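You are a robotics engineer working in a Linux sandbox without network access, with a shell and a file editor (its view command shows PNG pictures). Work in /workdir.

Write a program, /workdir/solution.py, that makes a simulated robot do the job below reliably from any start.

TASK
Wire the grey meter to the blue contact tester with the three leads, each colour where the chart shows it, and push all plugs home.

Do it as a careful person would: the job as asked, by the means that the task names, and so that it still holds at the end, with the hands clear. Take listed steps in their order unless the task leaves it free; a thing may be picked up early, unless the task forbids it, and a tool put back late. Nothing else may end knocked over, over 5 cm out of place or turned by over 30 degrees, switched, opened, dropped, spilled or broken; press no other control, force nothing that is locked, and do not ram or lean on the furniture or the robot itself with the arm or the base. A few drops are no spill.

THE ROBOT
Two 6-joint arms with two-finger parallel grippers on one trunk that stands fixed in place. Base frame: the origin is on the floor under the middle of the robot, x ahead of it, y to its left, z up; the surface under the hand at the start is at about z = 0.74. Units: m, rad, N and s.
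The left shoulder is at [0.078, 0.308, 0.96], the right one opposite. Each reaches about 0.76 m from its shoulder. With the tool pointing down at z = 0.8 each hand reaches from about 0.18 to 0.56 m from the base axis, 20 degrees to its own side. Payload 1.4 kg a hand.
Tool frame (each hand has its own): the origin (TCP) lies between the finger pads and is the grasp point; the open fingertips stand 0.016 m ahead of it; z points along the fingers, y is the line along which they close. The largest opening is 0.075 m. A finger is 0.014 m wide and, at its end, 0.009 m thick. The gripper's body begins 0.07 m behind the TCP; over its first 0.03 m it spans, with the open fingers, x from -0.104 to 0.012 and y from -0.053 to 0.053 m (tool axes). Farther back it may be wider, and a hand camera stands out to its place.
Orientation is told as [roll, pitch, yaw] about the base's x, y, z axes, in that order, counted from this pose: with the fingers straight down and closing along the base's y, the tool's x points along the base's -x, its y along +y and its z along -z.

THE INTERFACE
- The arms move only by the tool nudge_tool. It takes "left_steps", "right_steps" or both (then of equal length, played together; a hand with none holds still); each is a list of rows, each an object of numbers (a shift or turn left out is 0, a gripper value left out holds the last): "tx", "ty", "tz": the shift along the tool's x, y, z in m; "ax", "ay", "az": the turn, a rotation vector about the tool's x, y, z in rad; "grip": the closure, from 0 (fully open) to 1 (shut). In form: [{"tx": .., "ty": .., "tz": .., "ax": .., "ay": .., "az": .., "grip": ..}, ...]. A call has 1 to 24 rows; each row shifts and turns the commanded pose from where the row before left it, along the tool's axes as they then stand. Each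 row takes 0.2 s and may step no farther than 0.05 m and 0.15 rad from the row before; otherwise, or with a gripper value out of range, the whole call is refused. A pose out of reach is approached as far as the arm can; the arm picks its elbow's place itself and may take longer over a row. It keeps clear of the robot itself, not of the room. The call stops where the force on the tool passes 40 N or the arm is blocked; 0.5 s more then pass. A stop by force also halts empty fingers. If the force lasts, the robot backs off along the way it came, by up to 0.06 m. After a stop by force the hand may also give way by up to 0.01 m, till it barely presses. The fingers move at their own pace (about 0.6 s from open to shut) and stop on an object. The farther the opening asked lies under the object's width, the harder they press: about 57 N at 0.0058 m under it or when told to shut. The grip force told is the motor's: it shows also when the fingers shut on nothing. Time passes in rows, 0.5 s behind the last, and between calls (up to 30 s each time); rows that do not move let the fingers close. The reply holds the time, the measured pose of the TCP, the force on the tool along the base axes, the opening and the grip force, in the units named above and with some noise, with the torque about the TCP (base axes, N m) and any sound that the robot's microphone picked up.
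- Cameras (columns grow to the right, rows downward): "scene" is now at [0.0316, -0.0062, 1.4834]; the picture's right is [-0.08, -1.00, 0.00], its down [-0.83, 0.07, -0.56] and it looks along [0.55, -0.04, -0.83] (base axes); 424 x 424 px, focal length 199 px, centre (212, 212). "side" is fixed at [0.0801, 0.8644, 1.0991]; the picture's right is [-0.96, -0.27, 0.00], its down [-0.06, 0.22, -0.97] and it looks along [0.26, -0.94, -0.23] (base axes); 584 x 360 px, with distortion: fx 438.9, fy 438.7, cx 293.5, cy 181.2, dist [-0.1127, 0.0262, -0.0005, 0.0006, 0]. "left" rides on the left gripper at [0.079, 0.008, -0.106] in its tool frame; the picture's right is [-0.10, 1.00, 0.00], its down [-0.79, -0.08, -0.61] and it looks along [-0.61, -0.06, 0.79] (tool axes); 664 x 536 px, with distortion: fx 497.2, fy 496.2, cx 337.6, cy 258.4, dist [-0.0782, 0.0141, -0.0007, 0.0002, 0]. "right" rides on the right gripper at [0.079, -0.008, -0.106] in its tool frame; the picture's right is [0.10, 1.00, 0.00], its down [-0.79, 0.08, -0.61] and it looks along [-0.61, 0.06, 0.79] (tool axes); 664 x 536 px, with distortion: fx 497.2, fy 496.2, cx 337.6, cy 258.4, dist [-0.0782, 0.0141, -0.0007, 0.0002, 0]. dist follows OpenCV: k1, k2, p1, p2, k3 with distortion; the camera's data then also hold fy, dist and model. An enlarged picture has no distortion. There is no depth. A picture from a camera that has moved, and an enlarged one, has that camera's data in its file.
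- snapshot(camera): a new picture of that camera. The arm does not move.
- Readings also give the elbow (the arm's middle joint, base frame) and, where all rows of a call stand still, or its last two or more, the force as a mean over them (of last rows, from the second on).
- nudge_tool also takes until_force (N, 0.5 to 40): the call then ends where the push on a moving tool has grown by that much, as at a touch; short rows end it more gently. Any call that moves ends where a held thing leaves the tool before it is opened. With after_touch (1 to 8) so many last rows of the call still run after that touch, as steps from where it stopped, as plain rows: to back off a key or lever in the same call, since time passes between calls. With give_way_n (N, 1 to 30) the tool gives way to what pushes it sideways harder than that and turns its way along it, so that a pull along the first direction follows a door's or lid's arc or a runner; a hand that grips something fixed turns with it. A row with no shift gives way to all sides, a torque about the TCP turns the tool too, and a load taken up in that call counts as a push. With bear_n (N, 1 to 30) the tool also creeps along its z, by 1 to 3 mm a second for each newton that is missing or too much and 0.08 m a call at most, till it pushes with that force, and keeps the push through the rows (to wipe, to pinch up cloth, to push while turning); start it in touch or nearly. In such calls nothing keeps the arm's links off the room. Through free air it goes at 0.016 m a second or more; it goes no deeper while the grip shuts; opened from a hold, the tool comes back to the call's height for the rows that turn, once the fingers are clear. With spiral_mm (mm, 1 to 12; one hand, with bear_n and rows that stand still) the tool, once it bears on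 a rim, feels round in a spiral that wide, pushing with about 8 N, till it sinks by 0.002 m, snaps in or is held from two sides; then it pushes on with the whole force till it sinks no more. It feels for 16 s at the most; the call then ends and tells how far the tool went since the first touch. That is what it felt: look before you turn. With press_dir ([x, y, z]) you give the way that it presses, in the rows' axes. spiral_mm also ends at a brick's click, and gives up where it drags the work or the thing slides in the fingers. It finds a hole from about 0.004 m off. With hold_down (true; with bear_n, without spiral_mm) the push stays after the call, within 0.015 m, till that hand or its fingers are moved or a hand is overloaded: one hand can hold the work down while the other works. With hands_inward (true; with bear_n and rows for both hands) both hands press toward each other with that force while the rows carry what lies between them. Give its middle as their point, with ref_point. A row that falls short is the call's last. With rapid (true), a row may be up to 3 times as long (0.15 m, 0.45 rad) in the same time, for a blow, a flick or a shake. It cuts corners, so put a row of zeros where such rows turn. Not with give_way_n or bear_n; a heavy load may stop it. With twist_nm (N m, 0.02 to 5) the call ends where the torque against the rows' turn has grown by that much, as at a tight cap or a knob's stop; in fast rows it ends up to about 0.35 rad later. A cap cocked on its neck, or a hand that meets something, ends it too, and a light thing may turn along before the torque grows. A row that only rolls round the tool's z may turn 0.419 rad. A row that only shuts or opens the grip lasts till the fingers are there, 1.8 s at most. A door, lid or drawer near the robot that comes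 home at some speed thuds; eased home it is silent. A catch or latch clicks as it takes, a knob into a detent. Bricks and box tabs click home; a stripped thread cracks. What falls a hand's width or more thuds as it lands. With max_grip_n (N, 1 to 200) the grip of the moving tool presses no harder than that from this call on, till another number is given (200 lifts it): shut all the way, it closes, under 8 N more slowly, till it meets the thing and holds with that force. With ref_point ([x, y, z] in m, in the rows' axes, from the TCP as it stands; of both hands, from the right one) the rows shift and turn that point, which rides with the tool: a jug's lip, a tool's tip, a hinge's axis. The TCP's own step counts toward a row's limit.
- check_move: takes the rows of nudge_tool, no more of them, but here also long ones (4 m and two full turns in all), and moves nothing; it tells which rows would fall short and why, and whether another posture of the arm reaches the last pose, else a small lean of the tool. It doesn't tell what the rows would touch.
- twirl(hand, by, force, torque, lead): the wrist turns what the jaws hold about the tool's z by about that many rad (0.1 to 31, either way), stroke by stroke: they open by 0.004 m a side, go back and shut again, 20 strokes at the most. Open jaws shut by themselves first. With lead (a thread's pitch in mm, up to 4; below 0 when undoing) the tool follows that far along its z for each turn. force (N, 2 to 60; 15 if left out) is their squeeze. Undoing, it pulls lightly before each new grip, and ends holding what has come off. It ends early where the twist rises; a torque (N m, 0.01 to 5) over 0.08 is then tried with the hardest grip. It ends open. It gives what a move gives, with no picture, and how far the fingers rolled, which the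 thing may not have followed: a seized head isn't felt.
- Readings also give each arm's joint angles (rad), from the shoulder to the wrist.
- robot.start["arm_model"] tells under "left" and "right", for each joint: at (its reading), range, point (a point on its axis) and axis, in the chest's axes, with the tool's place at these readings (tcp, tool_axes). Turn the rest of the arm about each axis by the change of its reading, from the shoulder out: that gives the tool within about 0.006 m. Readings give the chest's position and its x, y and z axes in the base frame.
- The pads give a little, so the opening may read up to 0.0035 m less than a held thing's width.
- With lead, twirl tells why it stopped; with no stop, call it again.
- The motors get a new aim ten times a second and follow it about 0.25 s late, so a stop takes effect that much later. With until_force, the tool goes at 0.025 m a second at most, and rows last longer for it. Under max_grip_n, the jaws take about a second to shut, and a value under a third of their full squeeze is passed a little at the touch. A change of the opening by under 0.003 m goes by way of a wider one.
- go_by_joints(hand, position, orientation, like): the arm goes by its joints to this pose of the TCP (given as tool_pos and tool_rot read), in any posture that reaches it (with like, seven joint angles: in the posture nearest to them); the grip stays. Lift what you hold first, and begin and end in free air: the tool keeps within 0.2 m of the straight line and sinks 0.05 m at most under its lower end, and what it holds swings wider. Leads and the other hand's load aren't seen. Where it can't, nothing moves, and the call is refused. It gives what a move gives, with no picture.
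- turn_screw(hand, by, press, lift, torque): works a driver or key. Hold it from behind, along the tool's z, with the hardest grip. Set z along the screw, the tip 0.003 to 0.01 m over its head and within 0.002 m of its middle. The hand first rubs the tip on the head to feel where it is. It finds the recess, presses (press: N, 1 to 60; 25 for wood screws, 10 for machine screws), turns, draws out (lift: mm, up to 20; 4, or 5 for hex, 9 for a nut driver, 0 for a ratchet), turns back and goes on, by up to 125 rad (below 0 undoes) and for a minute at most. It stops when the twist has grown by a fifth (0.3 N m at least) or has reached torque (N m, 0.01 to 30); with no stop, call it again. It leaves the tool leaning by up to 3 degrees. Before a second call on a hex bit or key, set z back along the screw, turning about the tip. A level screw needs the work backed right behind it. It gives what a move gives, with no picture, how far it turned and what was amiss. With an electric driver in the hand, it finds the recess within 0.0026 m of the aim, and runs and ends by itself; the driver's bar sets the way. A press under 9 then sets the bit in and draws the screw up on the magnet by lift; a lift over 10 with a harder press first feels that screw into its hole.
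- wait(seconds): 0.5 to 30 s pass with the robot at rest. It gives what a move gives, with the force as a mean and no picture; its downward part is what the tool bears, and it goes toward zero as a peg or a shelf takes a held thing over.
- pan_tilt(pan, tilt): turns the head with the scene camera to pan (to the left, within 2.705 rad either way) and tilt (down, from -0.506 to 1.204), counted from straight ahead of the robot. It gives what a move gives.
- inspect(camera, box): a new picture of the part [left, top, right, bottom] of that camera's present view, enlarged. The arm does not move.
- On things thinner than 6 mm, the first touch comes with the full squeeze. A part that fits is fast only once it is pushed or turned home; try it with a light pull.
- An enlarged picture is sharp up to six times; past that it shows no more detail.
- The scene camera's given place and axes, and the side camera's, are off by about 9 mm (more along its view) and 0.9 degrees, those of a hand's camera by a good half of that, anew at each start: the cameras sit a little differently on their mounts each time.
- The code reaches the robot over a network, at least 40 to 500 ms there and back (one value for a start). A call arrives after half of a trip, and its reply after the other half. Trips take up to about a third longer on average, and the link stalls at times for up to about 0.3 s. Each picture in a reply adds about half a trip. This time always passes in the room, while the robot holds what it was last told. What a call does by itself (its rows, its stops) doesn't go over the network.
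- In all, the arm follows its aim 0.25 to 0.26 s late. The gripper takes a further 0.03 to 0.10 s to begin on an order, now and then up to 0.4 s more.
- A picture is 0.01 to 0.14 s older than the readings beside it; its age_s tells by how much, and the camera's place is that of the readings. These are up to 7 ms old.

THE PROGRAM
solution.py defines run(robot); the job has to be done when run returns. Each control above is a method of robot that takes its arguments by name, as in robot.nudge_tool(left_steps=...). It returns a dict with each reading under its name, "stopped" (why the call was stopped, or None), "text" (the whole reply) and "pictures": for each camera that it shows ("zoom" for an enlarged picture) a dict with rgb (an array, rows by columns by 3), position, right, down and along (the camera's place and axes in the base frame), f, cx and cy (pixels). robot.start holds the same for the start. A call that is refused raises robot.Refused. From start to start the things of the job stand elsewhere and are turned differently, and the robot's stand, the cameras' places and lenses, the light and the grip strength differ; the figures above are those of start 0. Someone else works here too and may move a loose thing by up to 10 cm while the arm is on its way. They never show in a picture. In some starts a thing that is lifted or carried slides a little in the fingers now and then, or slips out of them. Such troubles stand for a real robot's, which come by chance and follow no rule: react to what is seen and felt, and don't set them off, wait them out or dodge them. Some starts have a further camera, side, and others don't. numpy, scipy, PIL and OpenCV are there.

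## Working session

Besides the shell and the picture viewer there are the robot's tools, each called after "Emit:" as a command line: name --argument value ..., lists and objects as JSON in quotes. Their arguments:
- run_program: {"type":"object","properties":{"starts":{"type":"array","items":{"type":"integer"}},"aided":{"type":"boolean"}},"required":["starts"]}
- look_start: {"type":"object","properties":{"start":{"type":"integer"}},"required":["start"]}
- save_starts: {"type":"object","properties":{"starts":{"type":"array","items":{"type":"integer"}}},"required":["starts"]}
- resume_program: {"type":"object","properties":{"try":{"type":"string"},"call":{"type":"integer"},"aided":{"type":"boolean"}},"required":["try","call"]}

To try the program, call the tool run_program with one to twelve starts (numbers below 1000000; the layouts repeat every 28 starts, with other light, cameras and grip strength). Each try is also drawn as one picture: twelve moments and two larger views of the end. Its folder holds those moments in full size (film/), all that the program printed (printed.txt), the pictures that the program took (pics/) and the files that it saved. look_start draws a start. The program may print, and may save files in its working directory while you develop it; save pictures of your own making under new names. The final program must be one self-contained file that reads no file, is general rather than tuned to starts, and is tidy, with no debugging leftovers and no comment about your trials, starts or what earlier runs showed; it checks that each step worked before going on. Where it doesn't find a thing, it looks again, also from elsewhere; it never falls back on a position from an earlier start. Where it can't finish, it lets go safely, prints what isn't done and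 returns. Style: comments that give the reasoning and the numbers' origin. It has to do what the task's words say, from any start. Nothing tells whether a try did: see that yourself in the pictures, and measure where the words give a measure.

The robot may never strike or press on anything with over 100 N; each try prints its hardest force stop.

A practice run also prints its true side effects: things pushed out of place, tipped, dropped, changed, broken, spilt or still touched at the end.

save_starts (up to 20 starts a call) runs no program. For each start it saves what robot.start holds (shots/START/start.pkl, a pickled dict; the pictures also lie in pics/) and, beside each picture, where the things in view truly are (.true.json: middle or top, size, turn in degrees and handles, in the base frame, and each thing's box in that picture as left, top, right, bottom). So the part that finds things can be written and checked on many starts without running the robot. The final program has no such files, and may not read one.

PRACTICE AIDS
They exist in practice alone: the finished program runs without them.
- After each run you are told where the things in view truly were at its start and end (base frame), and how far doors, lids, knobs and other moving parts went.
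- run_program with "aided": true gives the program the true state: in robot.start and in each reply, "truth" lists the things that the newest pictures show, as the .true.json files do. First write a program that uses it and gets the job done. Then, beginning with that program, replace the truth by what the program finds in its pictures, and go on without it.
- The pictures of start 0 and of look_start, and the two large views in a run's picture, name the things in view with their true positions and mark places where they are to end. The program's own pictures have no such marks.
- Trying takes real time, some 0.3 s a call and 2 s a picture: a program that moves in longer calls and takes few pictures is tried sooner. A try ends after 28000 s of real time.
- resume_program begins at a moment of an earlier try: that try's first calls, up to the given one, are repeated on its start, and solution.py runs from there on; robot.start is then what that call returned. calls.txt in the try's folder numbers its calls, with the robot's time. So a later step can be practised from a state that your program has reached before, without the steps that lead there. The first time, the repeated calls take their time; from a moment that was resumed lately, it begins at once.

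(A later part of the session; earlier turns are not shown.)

View /workdir/tmp/a.png

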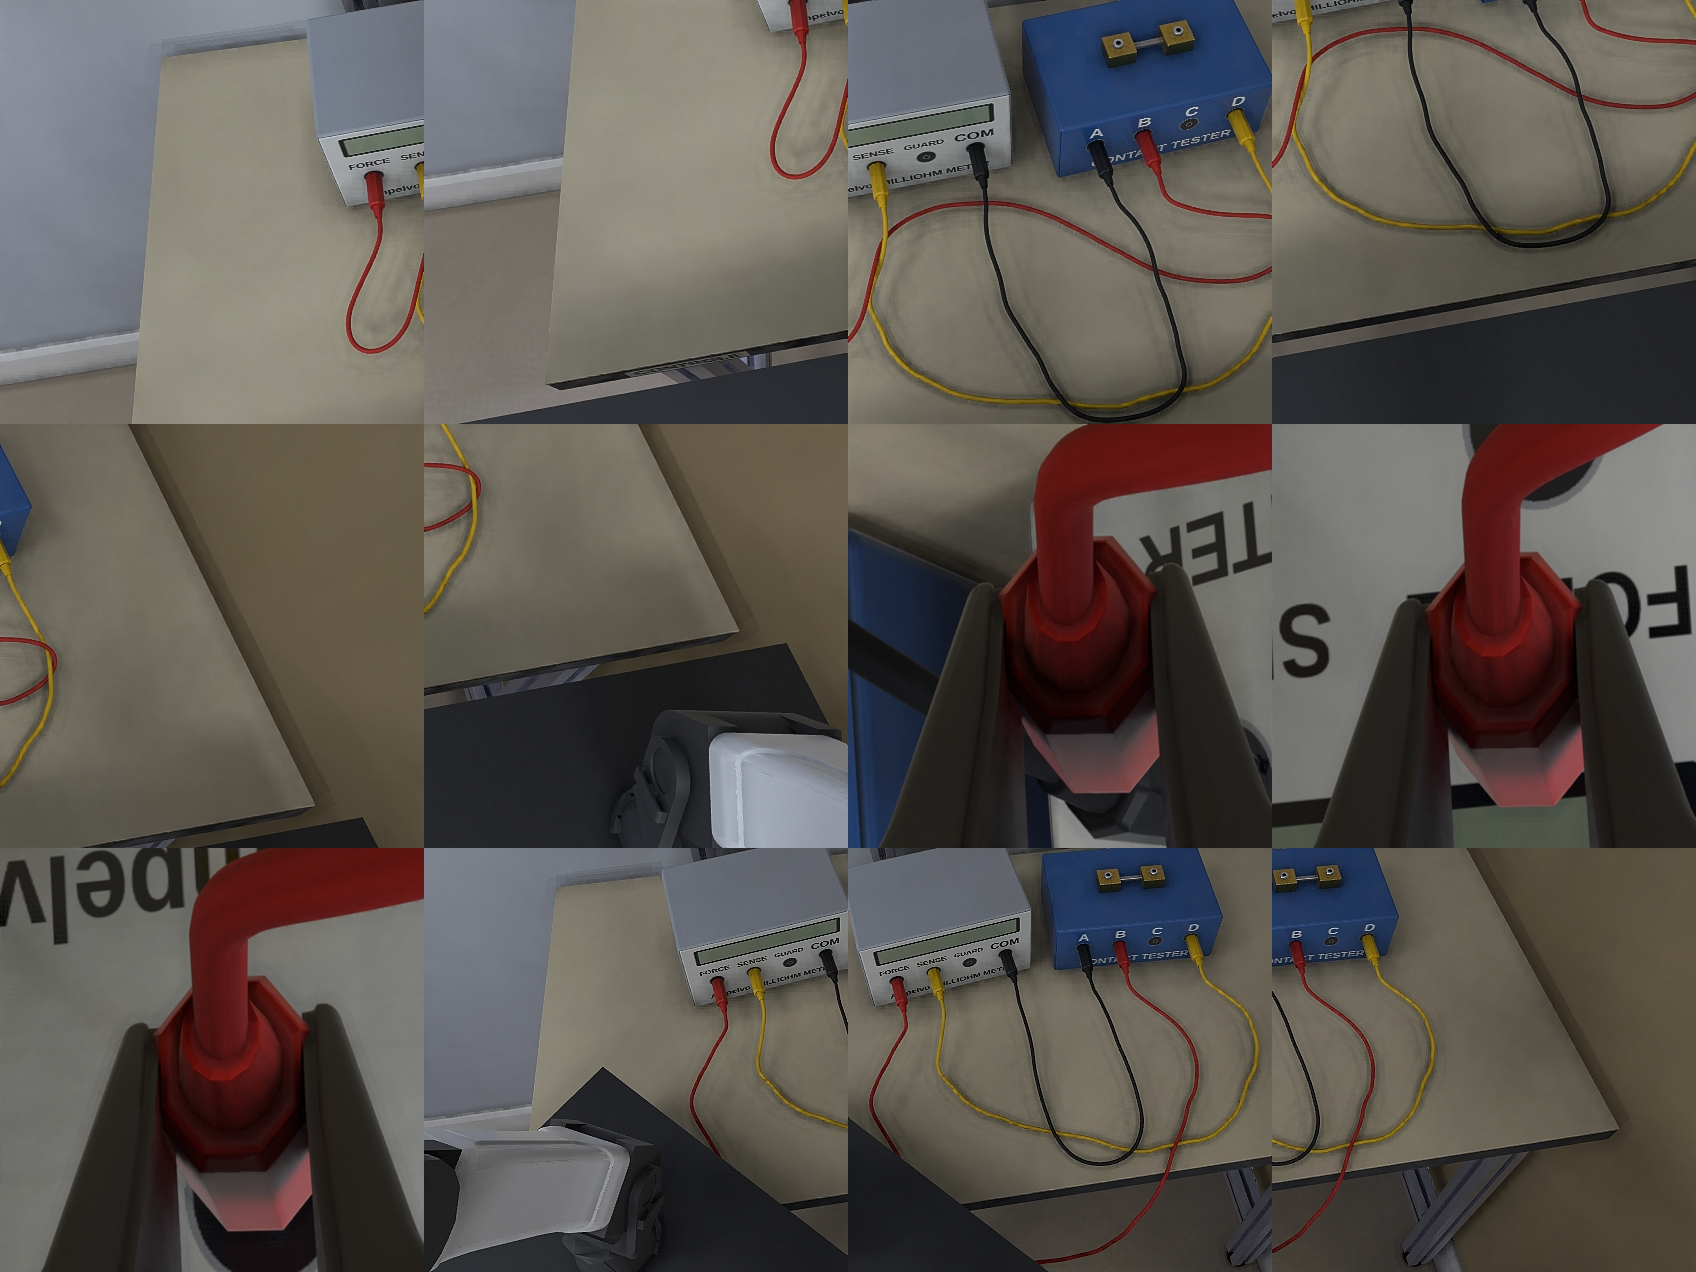

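```bash
cd /workdir && grep -n "def " solution.py | sed -n '/lay_down/,$p' && sed -n '/    def see_socket/,/    def release/p' solution.py
```

```text
1820:    def lay_down(self, hand, job):
1837:    def set_down(self, hand, target):
1842:    def release(self, hand):
1847:    def drag(self, job, plug, plan):
1897:    def see_socket(self, hand, job, reach):
1915:    def come_before(self, hand, job, grasp):
1923:    def line_up(self, hand, job):
1937:    def push(self, hand, job, socket, sweep=()):
1942:        def place():
1969:    def leave(self, hand, job):
1975:    def draw_out(self, hand, job):
1982:    def plug_in(self, hand, job):
1983:        def station(socket, back):
2012:    def depth_seen(self, hand, job):
2020:    def push_home(self, hand, job, depth):
2054:    def take_up_again(self, job, plan):
2067:    def let_go(self, hand, job, caught):
2082:    def attempt(self, job, plug, plan):
2103:    def next_step(self):
2123:    def work(self):
2143:def run(robot):
    def see_socket(self, hand, job, reach):
        """Level the hand on the face. If the box was moved, which is more than the readings are off from
        posture to posture, bring its frame up to date instead and return True."""
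        box, face = self.room.boxes[job.box], self.room.faces[job.box]
        view = hand.look()
        seen = face.track(view, box, reach)
        if seen is None:
            seen = face.search(view, box)
            seen = None if seen is None else face.track(view, seen, 12 * MM)
        if seen is None:
            raise Trouble(f"the {job.box}'s face is not in sight")
        moved = job.box in self.shifted or np.hypot(*(seen - box)[:2, 3]) > 18 * MM
        if moved:
            self.room.boxes[job.box] = level([*seen[:2, 3], SOCKET_Z], heading_of(seen))
            self.shifted.discard(job.box)
        hand.level_on(job.box, seen, self.room.boxes[job.box])
        return moved

    def come_before(self, hand, job, grasp):
        """Bring the hand before and above the socket, and look at the face; again if the box was moved."""
        hand.recall(job.box)
        for reach in (20 * MM, 10 * MM):
            self.room.travel(hand, self.room.socket(job) @ shift(-35 * MM, 0, 40 * MM) @ grasp)
            if not self.see_socket(hand, job, reach):
                break

    def line_up(self, hand, job):
        """The frame along whose x the held plug goes in. It is the socket's, unless the plug has tipped in the
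        fingers so that the hand would have no room: the pin has some degrees of play in its hole."""
        options = []
        for pitch in range(-4, 5):
            socket = self.room.socket(job) @ pose(turn([0, pitch * DEG, 0]))
            poses = [socket @ shift(-back * MM) @ inverse(hand.held) for back in (28, 11)]
            room, gap, height = (margin.min() for margin in self.room.margins(hand, poses, hand.opening))
            if room > 0.03 and gap > 0 and height > 10 * MM:
                options.append((abs(pitch) / 2 + max(4 - gap / MM, 0), socket))
        if not options:
            raise Trouble(f"the {job.colour} plug cannot go in as it is held")
        return min(options, key=cost_of)[1]

    def push(self, hand, job, socket, sweep=()):
        """Push the plug along this frame's x, harder where it does not go on, until it snaps home or the fingers
        are at the face. It slides with 5 to 10 N and snaps at about 14 N; with 21 N a box may turn. A pin that
        stands on the rim is first led to each of the heights (mm) in sweep. Returns where the body's front stands
        before the face (0 is home), and the hardest push (N), in which the joints' lead counts as 4 N."""
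        def place():
            return (inverse(socket) @ hand.pose @ hand.held)[:3, 3]
        grasp, force, sweep, up = inverse(hand.held), 2, list(sweep), 0.0
        # Under load the readings run 2 to 4 mm ahead of the fingers.
        deepest = min(2 * MM - overhang(inverse(self.room.socket(job)) @ socket @ grasp, job.box), 7 * MM)
        lead, depth, hardest = (hand.aim - hand.read)[:3, 3], place()[0], 0
        while not hand.snapped and depth < deepest:
            against, *aside = -hand.force @ socket[:3, :3]
            hardest = max(force + 4, against)
            if hardest > (18.5 if depth > ENTERED else 14) or np.hypot(*aside) > 16:
                break
            goal = socket @ shift(depth + MM, 0, up)
            hand.press(goal @ grasp, goal[:3, 3], socket[:3, 0] * force, lead)
            stuck = place()[0] - depth < 0.8 * MM
            if stuck and sweep and force > 3 and not hand.snapped:
                # By now a pin that has found its hole is 4 mm in. The joints' play lets the loaded hand stand up
                # to 3 mm aside, which only a picture shows.
                self.see_socket(hand, job, 6 * MM)
                up, sweep, stuck = (sweep[0] * MM, sweep[1:], False) if place()[0] < ENTERED else (up, [], True)
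            depth = place()[0]
            if depth < ENTERED:                               # not yet in the hole: keep the pin before it
                lead = lead - 0.5 * socket[:3, 1:3] @ (place()[1:] - [0, up])
            force += 1.5 * stuck
        goal = socket @ shift(depth)
        hand.press(goal @ grasp, goal[:3, 3], np.zeros(3), lead)
        return depth, hardest

    def leave(self, hand, job):
        """Let go of a plug that stands in its socket, and rise."""
        hand.grip(OPENING)
        hand.held = None
        hand.move(shift(*-12 * MM * self.room.socket(job)[:3, 0] + 45 * MM * UP) @ hand.pose, step=10 * MM)

    def draw_out(self, hand, job):
        """Straight back, in case the pin is in its hole. A plug that holds against that is left standing there."""
        try:
            hand.move(shift(*-25 * MM * self.room.socket(job)[:3, 0]) @ hand.pose, step=5 * MM, limit=SNAG)
        except Caught:
            self.leave(hand, job)

    def plug_in(self, hand, job):
        def station(socket, back):
            return socket @ shift(-back * MM) @ inverse(hand.held)
        self.come_before(hand, job, inverse(hand.held))
        self.check_held(hand, job.colour)
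        hand.move(station(self.line_up(hand, job), 28), limit=SNAG)
        self.see_socket(hand, job, 10 * MM)
        hand.snapped = False
        try:
            # The hole takes a pin from about 1.5 mm off. The camera looks along the plug from above, so it
            # tells left from right well and the height less well: if the pin stands on the rim, try that.
            for again, up in enumerate((0, 0, -2, 2)):
                hand.settle(station(self.line_up(hand, job), 21), MM, SNAG if again else None)
                self.check_held(hand, job.colour)
                self.see_socket(hand, job, 6 * MM)
                socket = shift(z=up * MM) @ self.line_up(hand, job)
                hand.settle(station(socket, 17), 0.5 * MM)
                depth, _ = self.push(hand, job, socket, (0, 0, 0, -2, 0, 2, 0))
                if depth > ENTERED and not hand.snapped:
                    depth = self.depth_seen(hand, job)
                if hand.snapped or depth > 5 * MM - PIN:      # so far in, the plug stays when the fingers let go
                    break
            else:
                raise Trouble(f"the {job.colour} plug does not go into its socket")
        except Trouble:
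            if not hand.snapped:
                self.draw_out(hand, job)
                raise
        self.push_home(hand, job, depth)

    def depth_seen(self, hand, job):
        """Where the pictures show the body's front before the face, to about 2 mm; -PIN unless the pin is in its
        hole. A pin that stands on the rim lets the hand go on too, by tipping the plug."""
        self.check_held(hand, job.colour)
        self.see_socket(hand, job, 6 * MM)
        plug = inverse(self.room.socket(job)) @ hand.pose @ hand.held
        return plug[0, 3] if np.hypot(*plug[1:3, 3]) < 2.5 * MM and abs(plug[2, 0]) < 6 * DEG else -PIN

    def push_home(self, hand, job, depth):
        """Until the plug, which stands in its socket at this depth, is home: take it afresh and farther back,
        which frees it of side loads, and push again. Taken so, a plug snaps with 15 N at most. The microphone may
        miss that, so a plug is home too if it is seen at the face and twice does not yield to more. A pull would
        not tell: a plug short of home may hold 13 N, and one that is home may come out with as little."""
        firm = 0
        try:
            for _ in range(4):
                if hand.snapped or firm == 2:
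                    break
                hand.grip(OPENING)
                hand.held = None
                if np.linalg.norm(hand.force) > 5:            # a finger rests on the box, and would stick there
                    hand.move(shift(*self.room.socket(job)[:3, :3] @ [-6 * MM, 0, 8 * MM]) @ hand.pose)
                self.see_socket(hand, job, 6 * MM)
                plan = self.pushing(job, [hand])
                plug = plan.thing @ shift(min(depth, -2 * MM))
                hand.settle(plug @ plan.grasp, 0.7 * MM)
                hand.grip(0)
                if hand.opening < 2 * CABLE:
                    raise Trouble(f"the fingers missed the {job.colour} plug in its socket")
                hand.held = hand.taken = inverse(hand.pose) @ plug
                _, hardest = self.push(hand, job, plan.thing)
                if not hand.snapped:
                    seen = self.depth_seen(hand, job)
                    depth, firm = max(depth, seen), firm + (hardest > 17.5 and seen > -4.5 * MM)
        finally:
            if hand.snapped or firm == 2:
                self.room.seated.add(job)
                print(f"The {job.colour} plug is home in the {job.box}'s socket {job.socket + 1}.")
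            self.leave(hand, job)
        if job not in self.room.seated:
            raise Trouble(f"the {job.colour} plug does not go home")

    def take_up_again(self, job, plan):
        """Go back to a plug that stands in its socket, between 2 and 10 mm short of home, and push it home."""
        hand, depth = plan.hand, -6 * MM
        hand.grip(OPENING)
        self.come_before(hand, job, plan.grasp)
        for height in (25 * MM, 0):
            hand.move(self.room.socket(job) @ shift(depth, 0, height) @ plan.grasp, limit=SNAG)
            self.see_socket(hand, job, 10 * MM)
        hand.snapped, self.taken_at = False, None
        self.push_home(hand, job, depth)

    # ------------------------------------------------------------ the whole

    def let_go(self, hand, job, caught):
        """After a trouble: lay down what the hand still holds, and free the fingers. What is caught goes back
        to where it came from."""
        ways = [lambda: self.lay_down(hand, job)]
        if self.taken_at is not None:
            ways.append(lambda: self.set_down(hand, hand.as_true(self.taken_at)))
        for way in ways[::-1] if caught else ways:
            if hand.held is not None and hand.opening > 2 * CABLE:
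                try:
                    way()
                except Trouble as trouble:
                    print(f"Laying the plug down did not work: {trouble}.")
        if hand.shut:
            self.release(hand)

    def attempt(self, job, plug, plan):
        """Carry out a plan. What did not work at this plug costs more the next time, so that other ways are
        tried in turn."""
        self.park(but=plan.hand)
        try:
            if plan.kind == "drag":
                self.drag(job, plug, plan)
            elif plan.kind == "push":
                self.take_up_again(job, plan)
            elif self.pick(job, plug, plan).kind == "carry":
                self.lay_down(plan.hand, job)
            else:
                self.plug_in(plan.hand, job)
        except Exception as trouble:      # a fit that breaks down on an odd picture is a trouble like any other
            print(f"Trying again: {trouble}.")
            caught = isinstance(trouble, Caught) and plan.hand.opening > HOLDING[0]
            self.setbacks.append((plug, "plug", 8 * caught))
            self.let_go(plan.hand, job, caught)
        finally:
            self.setbacks.append((plug, plan.kind, 3 * (job not in self.room.seated)))

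    def next_step(self):
        """(job, plug, plan) to go on with; None if nothing more can be done."""
        for job in self.begun:
            plan = self.pushing(job, self.able())
            if plan.cost + self.setback(plan.thing, "push") < np.inf:
                return job, plan.thing, plan
        if not self.open_jobs():
            return None
        # A hidden plug comes first, before other leads are laid over it. If no hand gets at it, its lead is drawn.
        unseen = self.missing(0)
        choice = (self.missing() and self.search(False)) or self.by_lead(unseen) or self.choose(self.loose) \
            or self.by_lead({job.colour for job in self.open_jobs()})
        if not choice:
            self.searched = []
            choice = self.search(True)
        if not choice and self.setbacks:                      # all ways have failed: try them once more
            self.setbacks = []
            return self.next_step()
        return choice

    def work(self):
        if not self.get_ready():
            print("Not done: the boxes or the chart were not found, so nothing is wired.")
            return
        for _ in range(self.ROUNDS):
            try:
                self.survey()
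                choice = self.next_step()
                if choice is None:
                    break
                self.attempt(*choice)
            except Exception as trouble:
                print(f"Looking again: {trouble}.")
        with contextlib.suppress(Trouble):
            self.park()
        for job in self.jobs:
            if job not in self.room.seated:
                print(f"Not done: the {job.colour} plug is not home in the {job.box}'s socket {job.socket + 1}.")


def run(robot):
    Wiring(robot).work()
```

```bash
cd /workdir && sed -n 560,614p runs/030_start1016/calls.txt | tr '\n' ';'; ls runs/030_start1016/pics | grep png | sort -n | tail -22 | tr '\n' ' '; cat dev/logger.py dev/wrap.py build.sh
```

```text
560 902.7 s snapshot;561 902.8 s inspect;562 903.0 s inspect;563 903.1 s inspect;564 911.0 s nudge_tool;565 911.1 s inspect;566 915.5 s nudge_tool;567 915.6 s inspect;568 917.5 s nudge_tool;569 918.6 s nudge_tool;570 919.4 s nudge_tool;571 920.2 s nudge_tool;572 921.0 s nudge_tool;573 921.8 s nudge_tool;574 922.6 s nudge_tool;575 923.4 s nudge_tool;576 924.3 s nudge_tool;577 926.7 s nudge_tool;578 926.8 s inspect;579 935.9 s nudge_tool;580 935.9 s snapshot;581 936.5 s inspect;582 943.1 s nudge_tool;583 943.1 s snapshot;584 944.4 s nudge_tool;585 945.2 s nudge_tool;586 945.3 s inspect;587 949.3 s snapshot;588 950.6 s nudge_tool;589 951.4 s nudge_tool;590 952.2 s nudge_tool;591 953.0 s nudge_tool;592 954.4 s nudge_tool;593 955.1 s nudge_tool;594 955.9 s nudge_tool;595 956.7 s nudge_tool;596 957.5 s nudge_tool;597 958.3 s nudge_tool;598 959.3 s nudge_tool;599 959.4 s snapshot;600 960.8 s nudge_tool;601 961.8 s nudge_tool;602 962.8 s nudge_tool;603 963.8 s nudge_tool;604 964.5 s nudge_tool;605 965.3 s nudge_tool;606 967.9 s nudge_tool;607 969.2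 s nudge_tool;608 970.8 s nudge_tool;609 971.9 s nudge_tool;610 976.6 s nudge_tool;611 976.7 s snapshot;612 976.9 s inspect;613 977.0 s inspect;614 977.1 s inspect;571_zoom.png 572_zoom.png 573_zoom.png 576_zoom.png 578_zoom.png 607_scene.png 608_zoom.png 609_zoom.png 610_zoom.png 612_zoom.png 614_zoom.png 625_zoom.png 627_left.png 628_zoom.png 630_left.png 633_zoom.png 634_left.png 647_left.png 659_scene.png 660_zoom.png 661_zoom.png 662_zoom.png class Logged:
    """development only: keeps every reply"""
    def __init__(s,robot):
        s._r=robot; s.start=robot.start; s.Refused=robot.Refused; s.log=[]; s.tag=''; s._keep('start',{},robot.start)
    def _keep(s,name,kw,r):
        import cv2
        q={k:v for k,v in r.items() if k!='pictures'}
        q['pictures']={c:{**p,'rgb':cv2.imencode('.png',p['rgb'])[1]} for c,p in r.get('pictures',{}).items()}
        s.log.append((name,kw,q,s.tag))
    def __getattr__(s,name):
        def f(**kw):
            r=getattr(s._r,name)(**kw); s._keep(name,kw,r); return r
        return f
    def dump(s):
        import pickle
        b=pickle.dumps(s.log); n=25*10**6
        for i in range(0,len(b),n): open('log%02d.part'%(i//n),'wb').write(b[i:i+n])


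# ---- development wrapper
import pickle,time,traceback
_R=[None]; _T=[]; RES=[]
def eul(T): return np.r_[(T[:3,3]*1000).round(1),Rotation.from_matrix(T[:3,:3]).as_euler('xyz',degrees=True).round(1)]
def trace(*a):
    s=' '.join(f'{x:.2f}' if isinstance(x,float) else str(x) for x in a)
    _T.append(f'[{len(_R[0].log)-1}] '+s)
_look=Hand.look
def _look2(self,at=None):
    import sys
    _R[0].tag=sys._getframe(1).f_code.co_name
    v=_look(self,at); _R[0].log[-1][2]['state']=dict(frame=v.frame,pose=self.pose,held=self.held,opening=self.opening,tilt=self.tilt,offset=self.offset,side=self.side,boxes=dict(_R[1].room.boxes),job=_R[2]); _R[0].tag=''; return v
Hand.look=_look2
_pick=Wiring.pick
def _pick2(self,job,plug,plan):
    _R[2]=tuple(job); return _pick(self,job,plug,plan)
Wiring.pick=_pick2
_print=print
def print(*a): trace('PRINT',*a); _print(*[f'{x:.4f}' if isinstance(x,float) else x for x in a]) if 'is home in' not in str(a[0]) else None
def run(robot):
    np.set_printoptions(suppress=True,linewidth=200,precision=1)
    robot=Logged(robot); W=Wiring(robot); _R[:]=[robot,W,None]; t=time.process_time()
    try: W.work()
    except Exception: _print(traceback.format_exc()[-700:])
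    finally:
        _print('seated',len(W.room.seated),'cpu %.0f'%(time.process_time()-t)); robot.dump(); open('trace.txt','w').write('\n'.join(_T)+'\n')
        pickle.dump(dict(front=W.room.front,boxes=W.room.boxes,wall=W.room.wall,middle=W.room.middle,head=W.head_error,res=RES,faces={k:f.__dict__ for k,f in W.room.faces.items()}),open('room.pkl','wb'))
#!/bin/sh
cd /workdir; cat src/[0-9]*.py dev/logger.py dev/wrap.py $1 > solution.py; python3 -m py_compile solution.py
```

```bash
cd /workdir && for r in 030_start1012 030_start1014; do echo $r; ls runs/$r/pics | grep png | sort -n | grep -E 'left|right|scene' | tr '\n' ' '; echo; done; grep -n "snapped" solution.py | head -5; sed -n '/    def note(/,/    def level_on/p' solution.py
```

```text
030_start1012
000_left.png 000_right.png 000_scene.png 005_left.png 006_right.png 007_scene.png 008_scene.png 011_scene.png 028_scene.png 052_right.png 056_right.png 062_right.png 075_right.png 089_scene.png 111_right.png 114_right.png 119_right.png 133_right.png 144_scene.png 169_left.png 192_scene.png 217_left.png 221_left.png 224_left.png 239_left.png 251_scene.png 270_left.png 273_left.png 279_left.png 295_left.png 307_scene.png 328_right.png 332_right.png 338_right.png 356_right.png 365_right.png 367_right.png 383_scene.png 405_left.png 408_left.png 411_left.png 427_left.png 438_scene.png 
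030_start1014
000_left.png 000_right.png 000_scene.png 005_left.png 006_right.png 007_scene.png 008_scene.png 011_scene.png 024_scene.png 054_right.png 058_right.png 061_right.png 075_right.png 088_scene.png 115_left.png 118_left.png 138_scene.png 163_left.png 166_left.png 169_left.png 182_left.png 198_scene.png 219_right.png 222_right.png 225_right.png 237_right.png 248_scene.png 270_left.png 274_left.png 278_left.png 286_left.png 302_scene.png 326_right.png 330_right.png 333_right.png 347_right.png 359_scene.png 384_left.png 387_left.png 391_left.png 406_left.png 419_scene.png 
940:        self.snapped = False          # whether a plug was heard to snap home since this was last cleared
954:        self.snapped |= "snap" in str(reply.get("heard"))
1400:        self.begun = []                   # the jobs whose plug stands in its socket but has not snapped home
1948:        while not hand.snapped and depth < deepest:
1956:            if stuck and sweep and force > 3 and not hand.snapped:
    def note(self, reply):
        rotation = Rotation.from_euler("xyz", reply[self.side + "_tool_rot"]).as_matrix()
        self.read = pose(rotation @ leaning(0), reply[self.side + "_tool_pos"])
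        self.opening = reply[self.side + "_opening"]
        self.force = np.array(reply[self.side + "_ft_force"])
        self.snapped |= "snap" in str(reply.get("heard"))

    @property
    def pose(self):
        return self.as_true(self.read)

    def as_true(self, read):
        true = np.array(read)
        true[..., :3, :3] = self.tilt @ true[..., :3, :3]
        true[..., :3, 3] -= self.offset
        return true

    def as_read(self, true):
        read = np.array(true)
        read[..., :3, :3] = self.tilt.T @ read[..., :3, :3]
        read[..., :3, 3] += self.offset
        return read

    def level_on(self, name, seen, face):
```

```bash
cd /workdir && python - <<'E'
from PIL import Image
L=[('030_start1012','169_left'),('030_start1012','217_left'),('030_start1012','221_left'),('030_start1014','115_left'),('030_start1014','118_left'),('030_start1014','166_left')]
W=Image.new('RGB',(664*3,536*2))
for k,(r,f) in enumerate(L): W.paste(Image.open(f'runs/{r}/pics/{f}.png').convert('RGB'),((k%3)*664,(k//3)*536))
W.resize((1660,893)).save('tmp/a.png')
E
```

```text
(no output)
```

View /workdir/tmp/a.png

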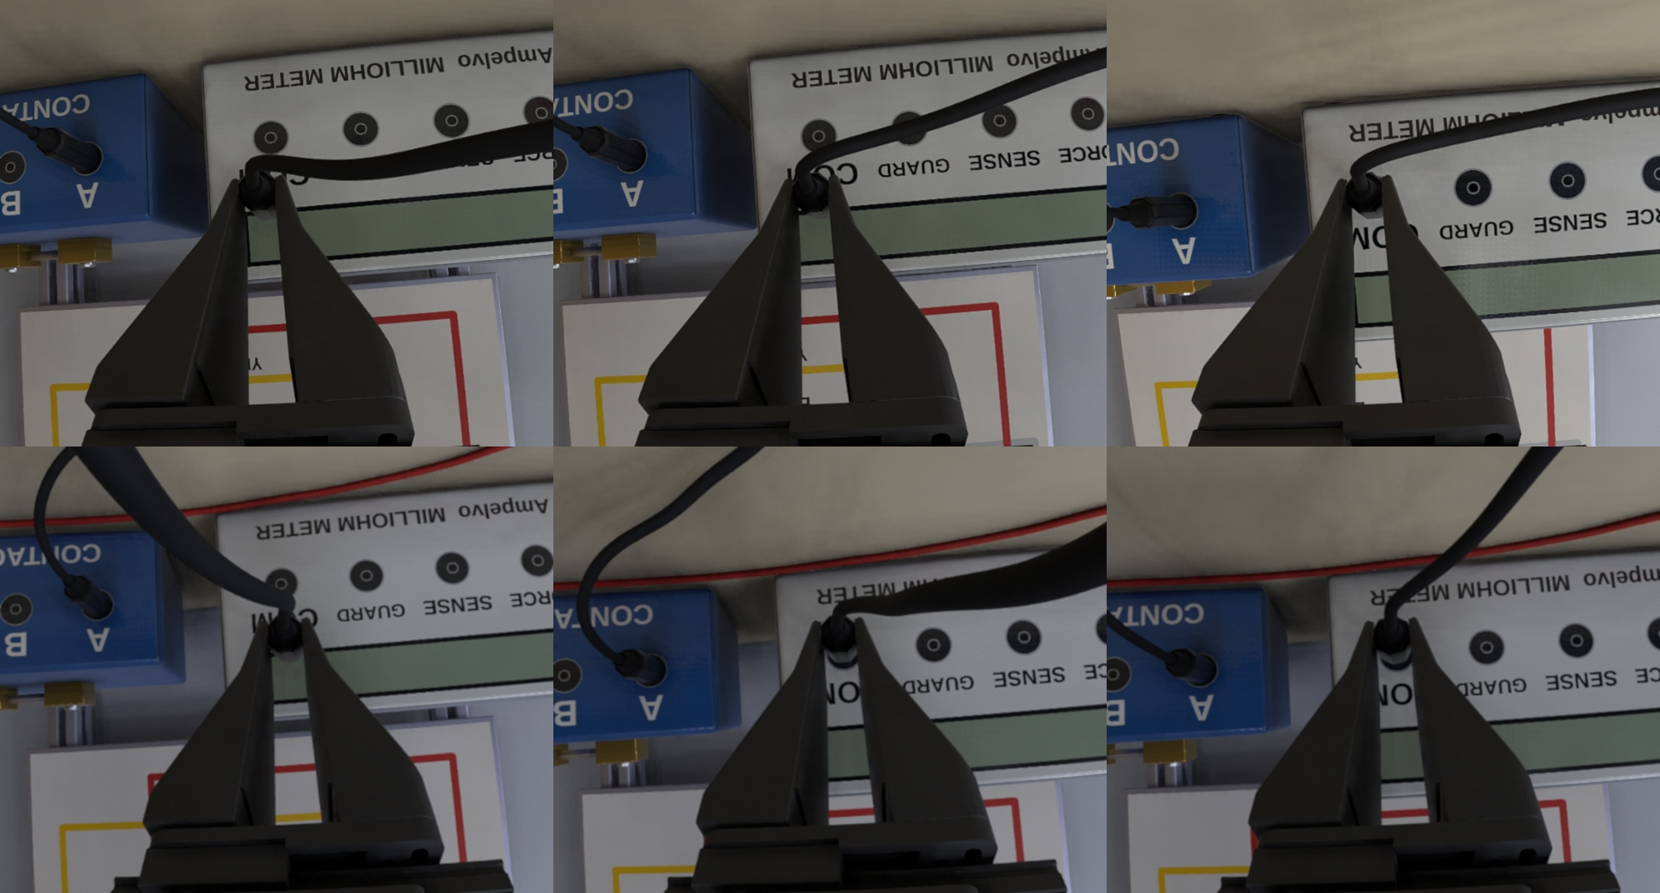

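```bash
cd /workdir && md5sum solution.py
```

```text
b8c62b02616745fe12e30d7168c2b9df  solution.py
```

Emit:
run_program --starts '[1023,1024,1025,1026,1027,1028,1029,1030,1031,1032,1033,1034]'

```text
start 1023: the program ran to its end; ended at 573 s after 358 calls; force stops 0; side effects: none; picture: runs/031_start1023/film.png
truly, at the start (base frame, m): black test lead middle [0.33, -0.095, 0.743]; black plug middle [0.419, 0.105, 0.747], turned -93.0 degrees; black plug middle [0.387, -0.304, 0.747], turned -94.0 degrees; yellow test lead middle [0.247, -0.009, 0.743]; yellow plug middle [0.307, 0.255, 0.747], turned -80.0 degrees; yellow plug middle [0.39, -0.239, 0.747], turned -81.0 degrees; red test lead middle [0.368, -0.069, 0.742]; red plug middle [0.489, 0.23, 0.747], turned -88.0 degrees; red plug middle [0.509, -0.36, 0.747], turned -88.0 degrees; blue contact tester middle [0.533, -0.211, 0.789], turned -98.0 degrees; grey meter middle [0.551, 0.023, 0.798], turned -92.0 degrees
truly, at the end (base frame, m): black test lead middle [0.34, -0.129, 0.764]; black plug middle [0.469, -0.04, 0.787], turned -92.0 degrees; black plug middle [0.464, -0.135, 0.787], turned -98.0 degrees; yellow test lead middle [0.304, -0.077, 0.756]; yellow plug middle [0.473, 0.048, 0.787], turned -92.0 degrees; yellow plug middle [0.446, -0.266, 0.787], turned -98.0 degrees; red test lead middle [0.324, -0.032, 0.755]; red plug middle [0.474, 0.092, 0.787], turned -92.0 degrees; red plug middle [0.458, -0.179, 0.787], turned -98.0 degrees
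The yellow plug is home in the tester's socket 4.
The black plug is home in the meter's socket 4.
The black plug is home in the tester's socket 1.
The red plug is home in the tester's socket 2.
The red plug is home in the meter's socket 1.
The yellow plug is home in the meter's socket 2.

start 1024: the program ran to its end; ended at 792 s after 523 calls; force stops 0; side effects: none; picture: runs/031_start1024/film.png
truly, at the start (base frame, m): black test lead middle [0.426, -0.291, 0.743]; black plug middle [0.64, -0.251, 0.747], turned -150.0 degrees; black plug middle [0.287, -0.459, 0.747], turned -150.0 degrees; yellow test lead middle [0.31, -0.278, 0.743]; yellow plug middle [0.559, -0.183, 0.747], turned -139.0 degrees; yellow plug middle [0.191, -0.523, 0.747], turned -139.0 degrees; red test lead middle [0.319, -0.274, 0.743]; red plug middle [0.634, -0.186, 0.747], turned -139.0 degrees; red plug middle [0.169, -0.549, 0.747], turned -142.0 degrees; blue contact tester middle [0.398, -0.53, 0.789], turned -135.0 degrees; grey meter middle [0.54, -0.354, 0.798], turned -128.0 degrees
truly, at the end (base frame, m): black test lead middle [0.362, -0.269, 0.764]; black plug middle [0.437, -0.357, 0.787], turned -128.0 degrees; black plug middle [0.388, -0.427, 0.787], turned -135.0 degrees; yellow test lead middle [0.269, -0.3, 0.757]; yellow plug middle [0.491, -0.288, 0.787], turned -128.0 degrees; yellow plug middle [0.296, -0.521, 0.787], turned -135.0 degrees; red test lead middle [0.301, -0.269, 0.752]; red plug middle [0.517, -0.253, 0.787], turned -128.0 degrees; red plug middle [0.357, -0.458, 0.787], turned -135.0 degrees
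The red plug is home in the tester's socket 2.
The yellow plug is home in the tester's socket 4.
The black plug is home in the tester's socket 1.
The yellow plug is home in the meter's socket 2.
The red plug is home in the meter's socket 1.
The black plug is home in the meter's socket 4.

start 1025: the program ran to its end; ended at 592 s after 387 calls; force stops 0; side effects: none; picture: runs/031_start1025/film.png
truly, at the start (base frame, m): black test lead middle [0.4, -0.169, 0.743]; black plug middle [0.446, 0.044, 0.747], turned -82.0 degrees; black plug middle [0.5, -0.362, 0.747], turned -82.0 degrees; yellow test lead middle [0.316, -0.096, 0.742]; yellow plug middle [0.441, 0.144, 0.747], turned -95.0 degrees; yellow plug middle [0.397, -0.354, 0.747], turned -95.0 degrees; red test lead middle [0.302, -0.101, 0.742]; red plug middle [0.458, 0.182, 0.747], turned -95.0 degrees; red plug middle [0.407, -0.406, 0.747], turned -95.0 degrees; blue contact tester middle [0.546, -0.215, 0.789], turned -95.0 degrees; grey meter middle [0.565, 0.031, 0.798], turned -85.0 degrees
truly, at the end (base frame, m): black test lead middle [0.4, -0.174, 0.769]; black plug middle [0.492, -0.042, 0.787], turned -85.0 degrees; black plug middle [0.473, -0.142, 0.787], turned -95.0 degrees; yellow test lead middle [0.316, -0.114, 0.755]; yellow plug middle [0.485, 0.046, 0.787], turned -85.0 degrees; yellow plug middle [0.46, -0.274, 0.787], turned -95.0 degrees; red test lead middle [0.278, -0.076, 0.75]; red plug middle [0.481, 0.09, 0.787], turned -85.0 degrees; red plug middle [0.469, -0.186, 0.787], turned -95.0 degrees
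The black plug is home in the meter's socket 4.
The yellow plug is home in the meter's socket 2.
The yellow plug is home in the tester's socket 4.
The red plug is home in the meter's socket 1.
The red plug is home in the tester's socket 2.
The black plug is home in the tester's socket 1.

start 1026: the program ran to its end; ended at 876 s after 493 calls; force stops 0; side effects: none; picture: runs/031_start1026/film.png
truly, at the start (base frame, m): black test lead middle [0.385, -0.059, 0.743]; black plug middle [0.52, 0.113, 0.747], turned -107.0 degrees; black plug middle [0.391, -0.273, 0.747], turned -106.0 degrees; yellow test lead middle [0.392, -0.169, 0.743]; yellow plug middle [0.543, 0.052, 0.747], turned -103.0 degrees; yellow plug middle [0.432, -0.435, 0.747], turned -106.0 degrees; red test lead middle [0.374, -0.256, 0.743]; red plug middle [0.45, 0.049, 0.747], turned -81.0 degrees; red plug middle [0.55, -0.532, 0.747], turned -82.0 degrees; blue contact tester middle [0.562, -0.313, 0.789], turned -85.0 degrees; grey meter middle [0.542, -0.082, 0.798], turned -91.0 degrees
truly, at the end (base frame, m): black test lead middle [0.409, -0.118, 0.765]; black plug middle [0.461, -0.146, 0.787], turned -91.0 degrees; black plug middle [0.477, -0.254, 0.787], turned -86.0 degrees; yellow test lead middle [0.39, -0.186, 0.757]; yellow plug middle [0.463, -0.058, 0.787], turned -92.0 degrees; yellow plug middle [0.488, -0.386, 0.787], turned -85.0 degrees; red test lead middle [0.394, -0.209, 0.759]; red plug middle [0.464, -0.014, 0.786], turned -92.0 degrees; red plug middle [0.481, -0.298, 0.787], turned -85.0 degrees
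The black plug is home in the tester's socket 1.
The yellow plug is home in the tester's socket 4.
The red plug is home in the meter's socket 1.
The black plug is home in the meter's socket 4.
The yellow plug is home in the meter's socket 2.
The red plug is home in the tester's socket 2.

start 1027: the program ran to its end; ended at 796 s after 439 calls; force stops 0; side effects: none; picture: runs/031_start1027/film.png
truly, at the start (base frame, m): black test lead middle [0.306, -0.101, 0.744]; black plug middle [0.389, 0.104, 0.747], turned -90.0 degrees; black plug middle [0.372, -0.305, 0.747], turned -91.0 degrees; yellow test lead middle [0.38, -0.218, 0.743]; yellow plug middle [0.389, 0.057, 0.747], turned -76.0 degrees; yellow plug middle [0.51, -0.428, 0.747], turned -76.0 degrees; red test lead middle [0.306, -0.099, 0.742]; red plug middle [0.391, 0.211, 0.747], turned -81.0 degrees; red plug middle [0.481, -0.372, 0.747], turned -81.0 degrees; blue contact tester middle [0.558, -0.221, 0.789], turned -105.0 degrees; grey meter middle [0.539, 0.014, 0.798], turned -88.0 degrees
truly, at the end (base frame, m): black test lead middle [0.35, -0.131, 0.762]; black plug middle [0.463, -0.056, 0.787], turned -88.0 degrees; black plug middle [0.498, -0.136, 0.787], turned -105.0 degrees; yellow test lead middle [0.415, -0.145, 0.757]; yellow plug middle [0.458, 0.032, 0.787], turned -88.0 degrees; yellow plug middle [0.463, -0.264, 0.787], turned -105.0 degrees; red test lead middle [0.329, -0.081, 0.752]; red plug middle [0.457, 0.076, 0.787], turned -88.0 degrees; red plug middle [0.487, -0.179, 0.787], turned -105.0 degrees
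The yellow plug is home in the meter's socket 2.
The black plug is home in the meter's socket 4.
The black plug is home in the tester's socket 1.
The red plug is home in the tester's socket 2.
The red plug is home in the meter's socket 1.
The yellow plug is home in the tester's socket 4.

start 1028: the program ran to its end; ended at 791 s after 493 calls; force stops 0; side effects: none; picture: runs/031_start1028/film.png
truly, at the start (base frame, m): black test lead middle [0.278, -0.267, 0.743]; black plug middle [0.474, -0.175, 0.747], turned -135.0 degrees; black plug middle [0.184, -0.464, 0.747], turned -135.0 degrees; yellow test lead middle [0.305, -0.194, 0.742]; yellow plug middle [0.549, -0.048, 0.747], turned -118.0 degrees; yellow plug middle [0.252, -0.444, 0.747], turned -121.0 degrees; red test lead middle [0.384, -0.313, 0.744]; red plug middle [0.722, -0.23, 0.747], turned -142.0 degrees; blue contact tester middle [0.368, -0.521, 0.789], turned -139.0 degrees; grey meter middle [0.569, -0.381, 0.798], turned -127.0 degrees
truly, at the end (base frame, m): black test lead middle [0.295, -0.378, 0.769]; black plug middle [0.466, -0.386, 0.787], turned -127.0 degrees; black plug middle [0.366, -0.418, 0.787], turned -139.0 degrees; yellow test lead middle [0.285, -0.294, 0.755]; yellow plug middle [0.519, -0.316, 0.787], turned -127.0 degrees; yellow plug middle [0.266, -0.504, 0.787], turned -140.0 degrees; red test lead middle [0.328, -0.337, 0.763]; red plug middle [0.545, -0.28, 0.787], turned -127.0 degrees; red plug middle [0.333, -0.447, 0.787], turned -139.0 degrees
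The black plug is home in the meter's socket 4.
The black plug is home in the tester's socket 1.
The yellow plug is home in the meter's socket 2.
The red plug is home in the meter's socket 1.
The red plug is home in the tester's socket 2.
The yellow plug is home in the tester's socket 4.

start 1029: the program ran to its end; ended at 644 s after 341 calls; force stops 0; side effects: none; picture: runs/031_start1029/film.png
truly, at the start (base frame, m): black test lead middle [0.306, -0.03, 0.743]; black plug middle [0.389, 0.172, 0.747], turned -93.0 degrees; black plug middle [0.37, -0.238, 0.747], turned -93.0 degrees; yellow test lead middle [0.284, -0.042, 0.742]; yellow plug middle [0.397, 0.204, 0.747], turned -92.0 degrees; yellow plug middle [0.376, -0.296, 0.747], turned -92.0 degrees; red test lead middle [0.268, -0.028, 0.742]; red plug middle [0.425, 0.255, 0.747], turned -95.0 degrees; red plug middle [0.373, -0.333, 0.747], turned -95.0 degrees; blue contact tester middle [0.536, -0.152, 0.789], turned -92.0 degrees; grey meter middle [0.532, 0.091, 0.798], turned -83.0 degrees
truly, at the end (base frame, m): black test lead middle [0.423, -0.079, 0.758]; black plug middle [0.461, 0.016, 0.787], turned -83.0 degrees; black plug middle [0.459, -0.083, 0.787], turned -92.0 degrees; yellow test lead middle [0.303, -0.081, 0.755]; yellow plug middle [0.451, 0.103, 0.787], turned -83.0 degrees; yellow plug middle [0.455, -0.216, 0.787], turned -92.0 degrees; red test lead middle [0.253, -0.024, 0.746]; red plug middle [0.446, 0.147, 0.787], turned -83.0 degrees; red plug middle [0.458, -0.127, 0.787], turned -93.0 degrees
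The black plug is home in the meter's socket 4.
The yellow plug is home in the meter's socket 2.
The black plug is home in the tester's socket 1.
The yellow plug is home in the tester's socket 4.
The red plug is home in the meter's socket 1.
The red plug is home in the tester's socket 2.

start 1030: the program ran to its end; ended at 658 s after 367 calls; force stops 0; side effects: none; picture: runs/031_start1030/film.png
truly, at the start (base frame, m): black test lead middle [0.291, -0.099, 0.743]; black plug middle [0.353, 0.112, 0.747], turned -85.0 degrees; black plug middle [0.376, -0.3, 0.747], turned -87.0 degrees; yellow test lead middle [0.268, -0.087, 0.742]; yellow plug middle [0.391, 0.158, 0.747], turned -89.0 degrees; yellow plug middle [0.369, -0.342, 0.747], turned -93.0 degrees; red test lead middle [0.401, -0.09, 0.742]; red plug middle [0.534, 0.209, 0.747], turned -90.0 degrees; blue contact tester middle [0.545, -0.221, 0.789], turned -101.0 degrees; grey meter middle [0.539, 0.029, 0.798], turned -83.0 degrees
truly, at the end (base frame, m): black test lead middle [0.336, -0.084, 0.76]; black plug middle [0.468, -0.046, 0.787], turned -84.0 degrees; black plug middle [0.479, -0.141, 0.787], turned -100.0 degrees; yellow test lead middle [0.293, -0.122, 0.757]; yellow plug middle [0.457, 0.042, 0.787], turned -84.0 degrees; yellow plug middle [0.455, -0.271, 0.787], turned -101.0 degrees; red test lead middle [0.324, -0.073, 0.757]; red plug middle [0.453, 0.085, 0.787], turned -84.0 degrees; red plug middle [0.472, -0.184, 0.787], turned -100.0 degrees
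The black plug is home in the tester's socket 1.
The black plug is home in the meter's socket 4.
The yellow plug is home in the meter's socket 2.
The yellow plug is home in the tester's socket 4.
The red plug is home in the tester's socket 2.
The red plug is home in the meter's socket 1.

start 1031: the program ran to its end; ended at 614 s after 378 calls; force stops 0; side effects: none; picture: runs/031_start1031/film.png
truly, at the start (base frame, m): black test lead middle [0.349, -0.037, 0.743]; black plug middle [0.447, 0.149, 0.747], turned -103.0 degrees; black plug middle [0.389, -0.255, 0.747], turned -103.0 degrees; yellow test lead middle [0.31, 0.06, 0.743]; yellow plug middle [0.397, 0.319, 0.747], turned -85.0 degrees; yellow plug middle [0.439, -0.176, 0.747], turned -85.0 degrees; red test lead middle [0.285, -0.039, 0.739]; red plug middle [0.346, 0.275, 0.747], turned -77.0 degrees; red plug middle [0.477, -0.299, 0.747], turned -78.0 degrees; blue contact tester middle [0.572, -0.153, 0.789], turned -91.0 degrees; grey meter middle [0.618, 0.067, 0.798], turned -90.0 degrees
truly, at the end (base frame, m): black test lead middle [0.381, -0.065, 0.761]; black plug middle [0.539, 0.001, 0.787], turned -90.0 degrees; black plug middle [0.494, -0.086, 0.787], turned -90.0 degrees; yellow test lead middle [0.368, -0.027, 0.756]; yellow plug middle [0.539, 0.089, 0.787], turned -90.0 degrees; yellow plug middle [0.492, -0.218, 0.787], turned -91.0 degrees; red test lead middle [0.311, 0.018, 0.751]; red plug middle [0.538, 0.133, 0.787], turned -81.0 degrees; red plug middle [0.493, -0.13, 0.787], turned -91.0 degrees
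The yellow plug is home in the tester's socket 4.
The black plug is home in the meter's socket 4.
The black plug is home in the tester's socket 1.
The red plug is home in the tester's socket 2.
The yellow plug is home in the meter's socket 2.
The red plug is home in the meter's socket 1.

start 1032: the program ran to its end; ended at 648 s after 416 calls; force stops 0; side effects: none; picture: runs/031_start1032/film.png
truly, at the start (base frame, m): black test lead middle [0.403, -0.282, 0.743]; black plug middle [0.616, -0.233, 0.747], turned -147.0 degrees; black plug middle [0.271, -0.455, 0.747], turned -147.0 degrees; yellow test lead middle [0.264, -0.266, 0.743]; yellow plug middle [0.504, -0.14, 0.747], turned -130.0 degrees; yellow plug middle [0.179, -0.523, 0.747], turned -132.0 degrees; red test lead middle [0.284, -0.311, 0.742]; red plug middle [0.566, -0.153, 0.747], turned -127.0 degrees; red plug middle [0.213, -0.625, 0.747], turned -127.0 degrees; blue contact tester middle [0.381, -0.531, 0.789], turned -136.0 degrees; grey meter middle [0.526, -0.357, 0.798], turned -130.0 degrees
truly, at the end (base frame, m): black test lead middle [0.398, -0.279, 0.768]; black plug middle [0.423, -0.357, 0.787], turned -129.0 degrees; black plug middle [0.374, -0.428, 0.787], turned -136.0 degrees; yellow test lead middle [0.265, -0.29, 0.757]; yellow plug middle [0.478, -0.288, 0.787], turned -130.0 degrees; yellow plug middle [0.279, -0.52, 0.787], turned -136.0 degrees; red test lead middle [0.279, -0.291, 0.755]; red plug middle [0.507, -0.255, 0.787], turned -130.0 degrees; red plug middle [0.342, -0.458, 0.787], turned -136.0 degrees
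The yellow plug is home in the tester's socket 4.
The black plug is home in the tester's socket 1.
The yellow plug is home in the meter's socket 2.
The red plug is home in the meter's socket 1.
The red plug is home in the tester's socket 2.
The black plug is home in the meter's socket 4.

start 1033: the program ran to its end; ended at 763 s after 411 calls; force stops 0; side effects: none; picture: runs/031_start1033/film.png
truly, at the start (base frame, m): black test lead middle [0.416, -0.04, 0.744]; black plug middle [0.509, 0.142, 0.747], turned -102.0 degrees; black plug middle [0.505, -0.231, 0.747], turned -83.0 degrees; yellow test lead middle [0.421, -0.053, 0.742]; yellow plug middle [0.498, 0.198, 0.747], turned -90.0 degrees; yellow plug middle [0.523, -0.297, 0.747], turned -85.0 degrees; red test lead middle [0.33, -0.008, 0.742]; red plug middle [0.514, 0.257, 0.747], turned -101.0 degrees; red plug middle [0.403, -0.323, 0.747], turned -101.0 degrees; blue contact tester middle [0.6, -0.155, 0.789], turned -90.0 degrees
truly, at the end (base frame, m): black test lead middle [0.471, 0.021, 0.787]; black plug middle [0.521, 0.002, 0.787], turned -92.0 degrees; black plug middle [0.521, -0.089, 0.787], turned -90.0 degrees; yellow test lead middle [0.371, -0.039, 0.757]; yellow plug middle [0.526, 0.09, 0.787], turned -92.0 degrees; yellow plug middle [0.52, -0.221, 0.787], turned -90.0 degrees; red test lead middle [0.319, -0.016, 0.749]; red plug middle [0.526, 0.134, 0.787], turned -91.0 degrees; red plug middle [0.521, -0.133, 0.787], turned -90.0 degrees
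The black plug is home in the tester's socket 1.
The yellow plug is home in the tester's socket 4.
The red plug is home in the tester's socket 2.
The red plug is home in the meter's socket 1.
The yellow plug is home in the meter's socket 2.
The black plug is home in the meter's socket 4.

start 1034: the program ran to its end; ended at 648 s after 331 calls; force stops 0; side effects: none; picture: runs/031_start1034/film.png
truly, at the start (base frame, m): black test lead middle [0.345, -0.07, 0.744]; black plug middle [0.387, 0.15, 0.747], turned -75.0 degrees; black plug middle [0.462, -0.252, 0.747], turned -79.0 degrees; yellow test lead middle [0.444, -0.035, 0.744]; yellow plug middle [0.483, 0.187, 0.747], turned -76.0 degrees; yellow plug middle [0.608, -0.297, 0.747], turned -76.0 degrees; red test lead middle [0.408, -0.05, 0.742]; red plug middle [0.571, 0.227, 0.747], turned -97.0 degrees; red plug middle [0.504, -0.358, 0.747], turned -102.0 degrees; blue contact tester middle [0.598, -0.147, 0.789], turned -86.0 degrees
truly, at the end (base frame, m): black test lead middle [0.379, -0.046, 0.761]; black plug middle [0.521, 0.009, 0.787], turned -91.0 degrees; black plug middle [0.515, -0.086, 0.787], turned -86.0 degrees; yellow test lead middle [0.385, 0.003, 0.754]; yellow plug middle [0.521, 0.097, 0.787], turned -90.0 degrees; yellow plug middle [0.523, -0.218, 0.787], turned -86.0 degrees; red test lead middle [0.436, -0.002, 0.76]; red plug middle [0.521, 0.141, 0.787], turned -90.0 degrees; red plug middle [0.518, -0.13, 0.787], turned -86.0 degrees
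The black plug is home in the meter's socket 4.
The black plug is home in the tester's socket 1.
The yellow plug is home in the meter's socket 2.
The yellow plug is home in the tester's socket 4.
The red plug is home in the meter's socket 1.
The red plug is home in the tester's socket 2.
```

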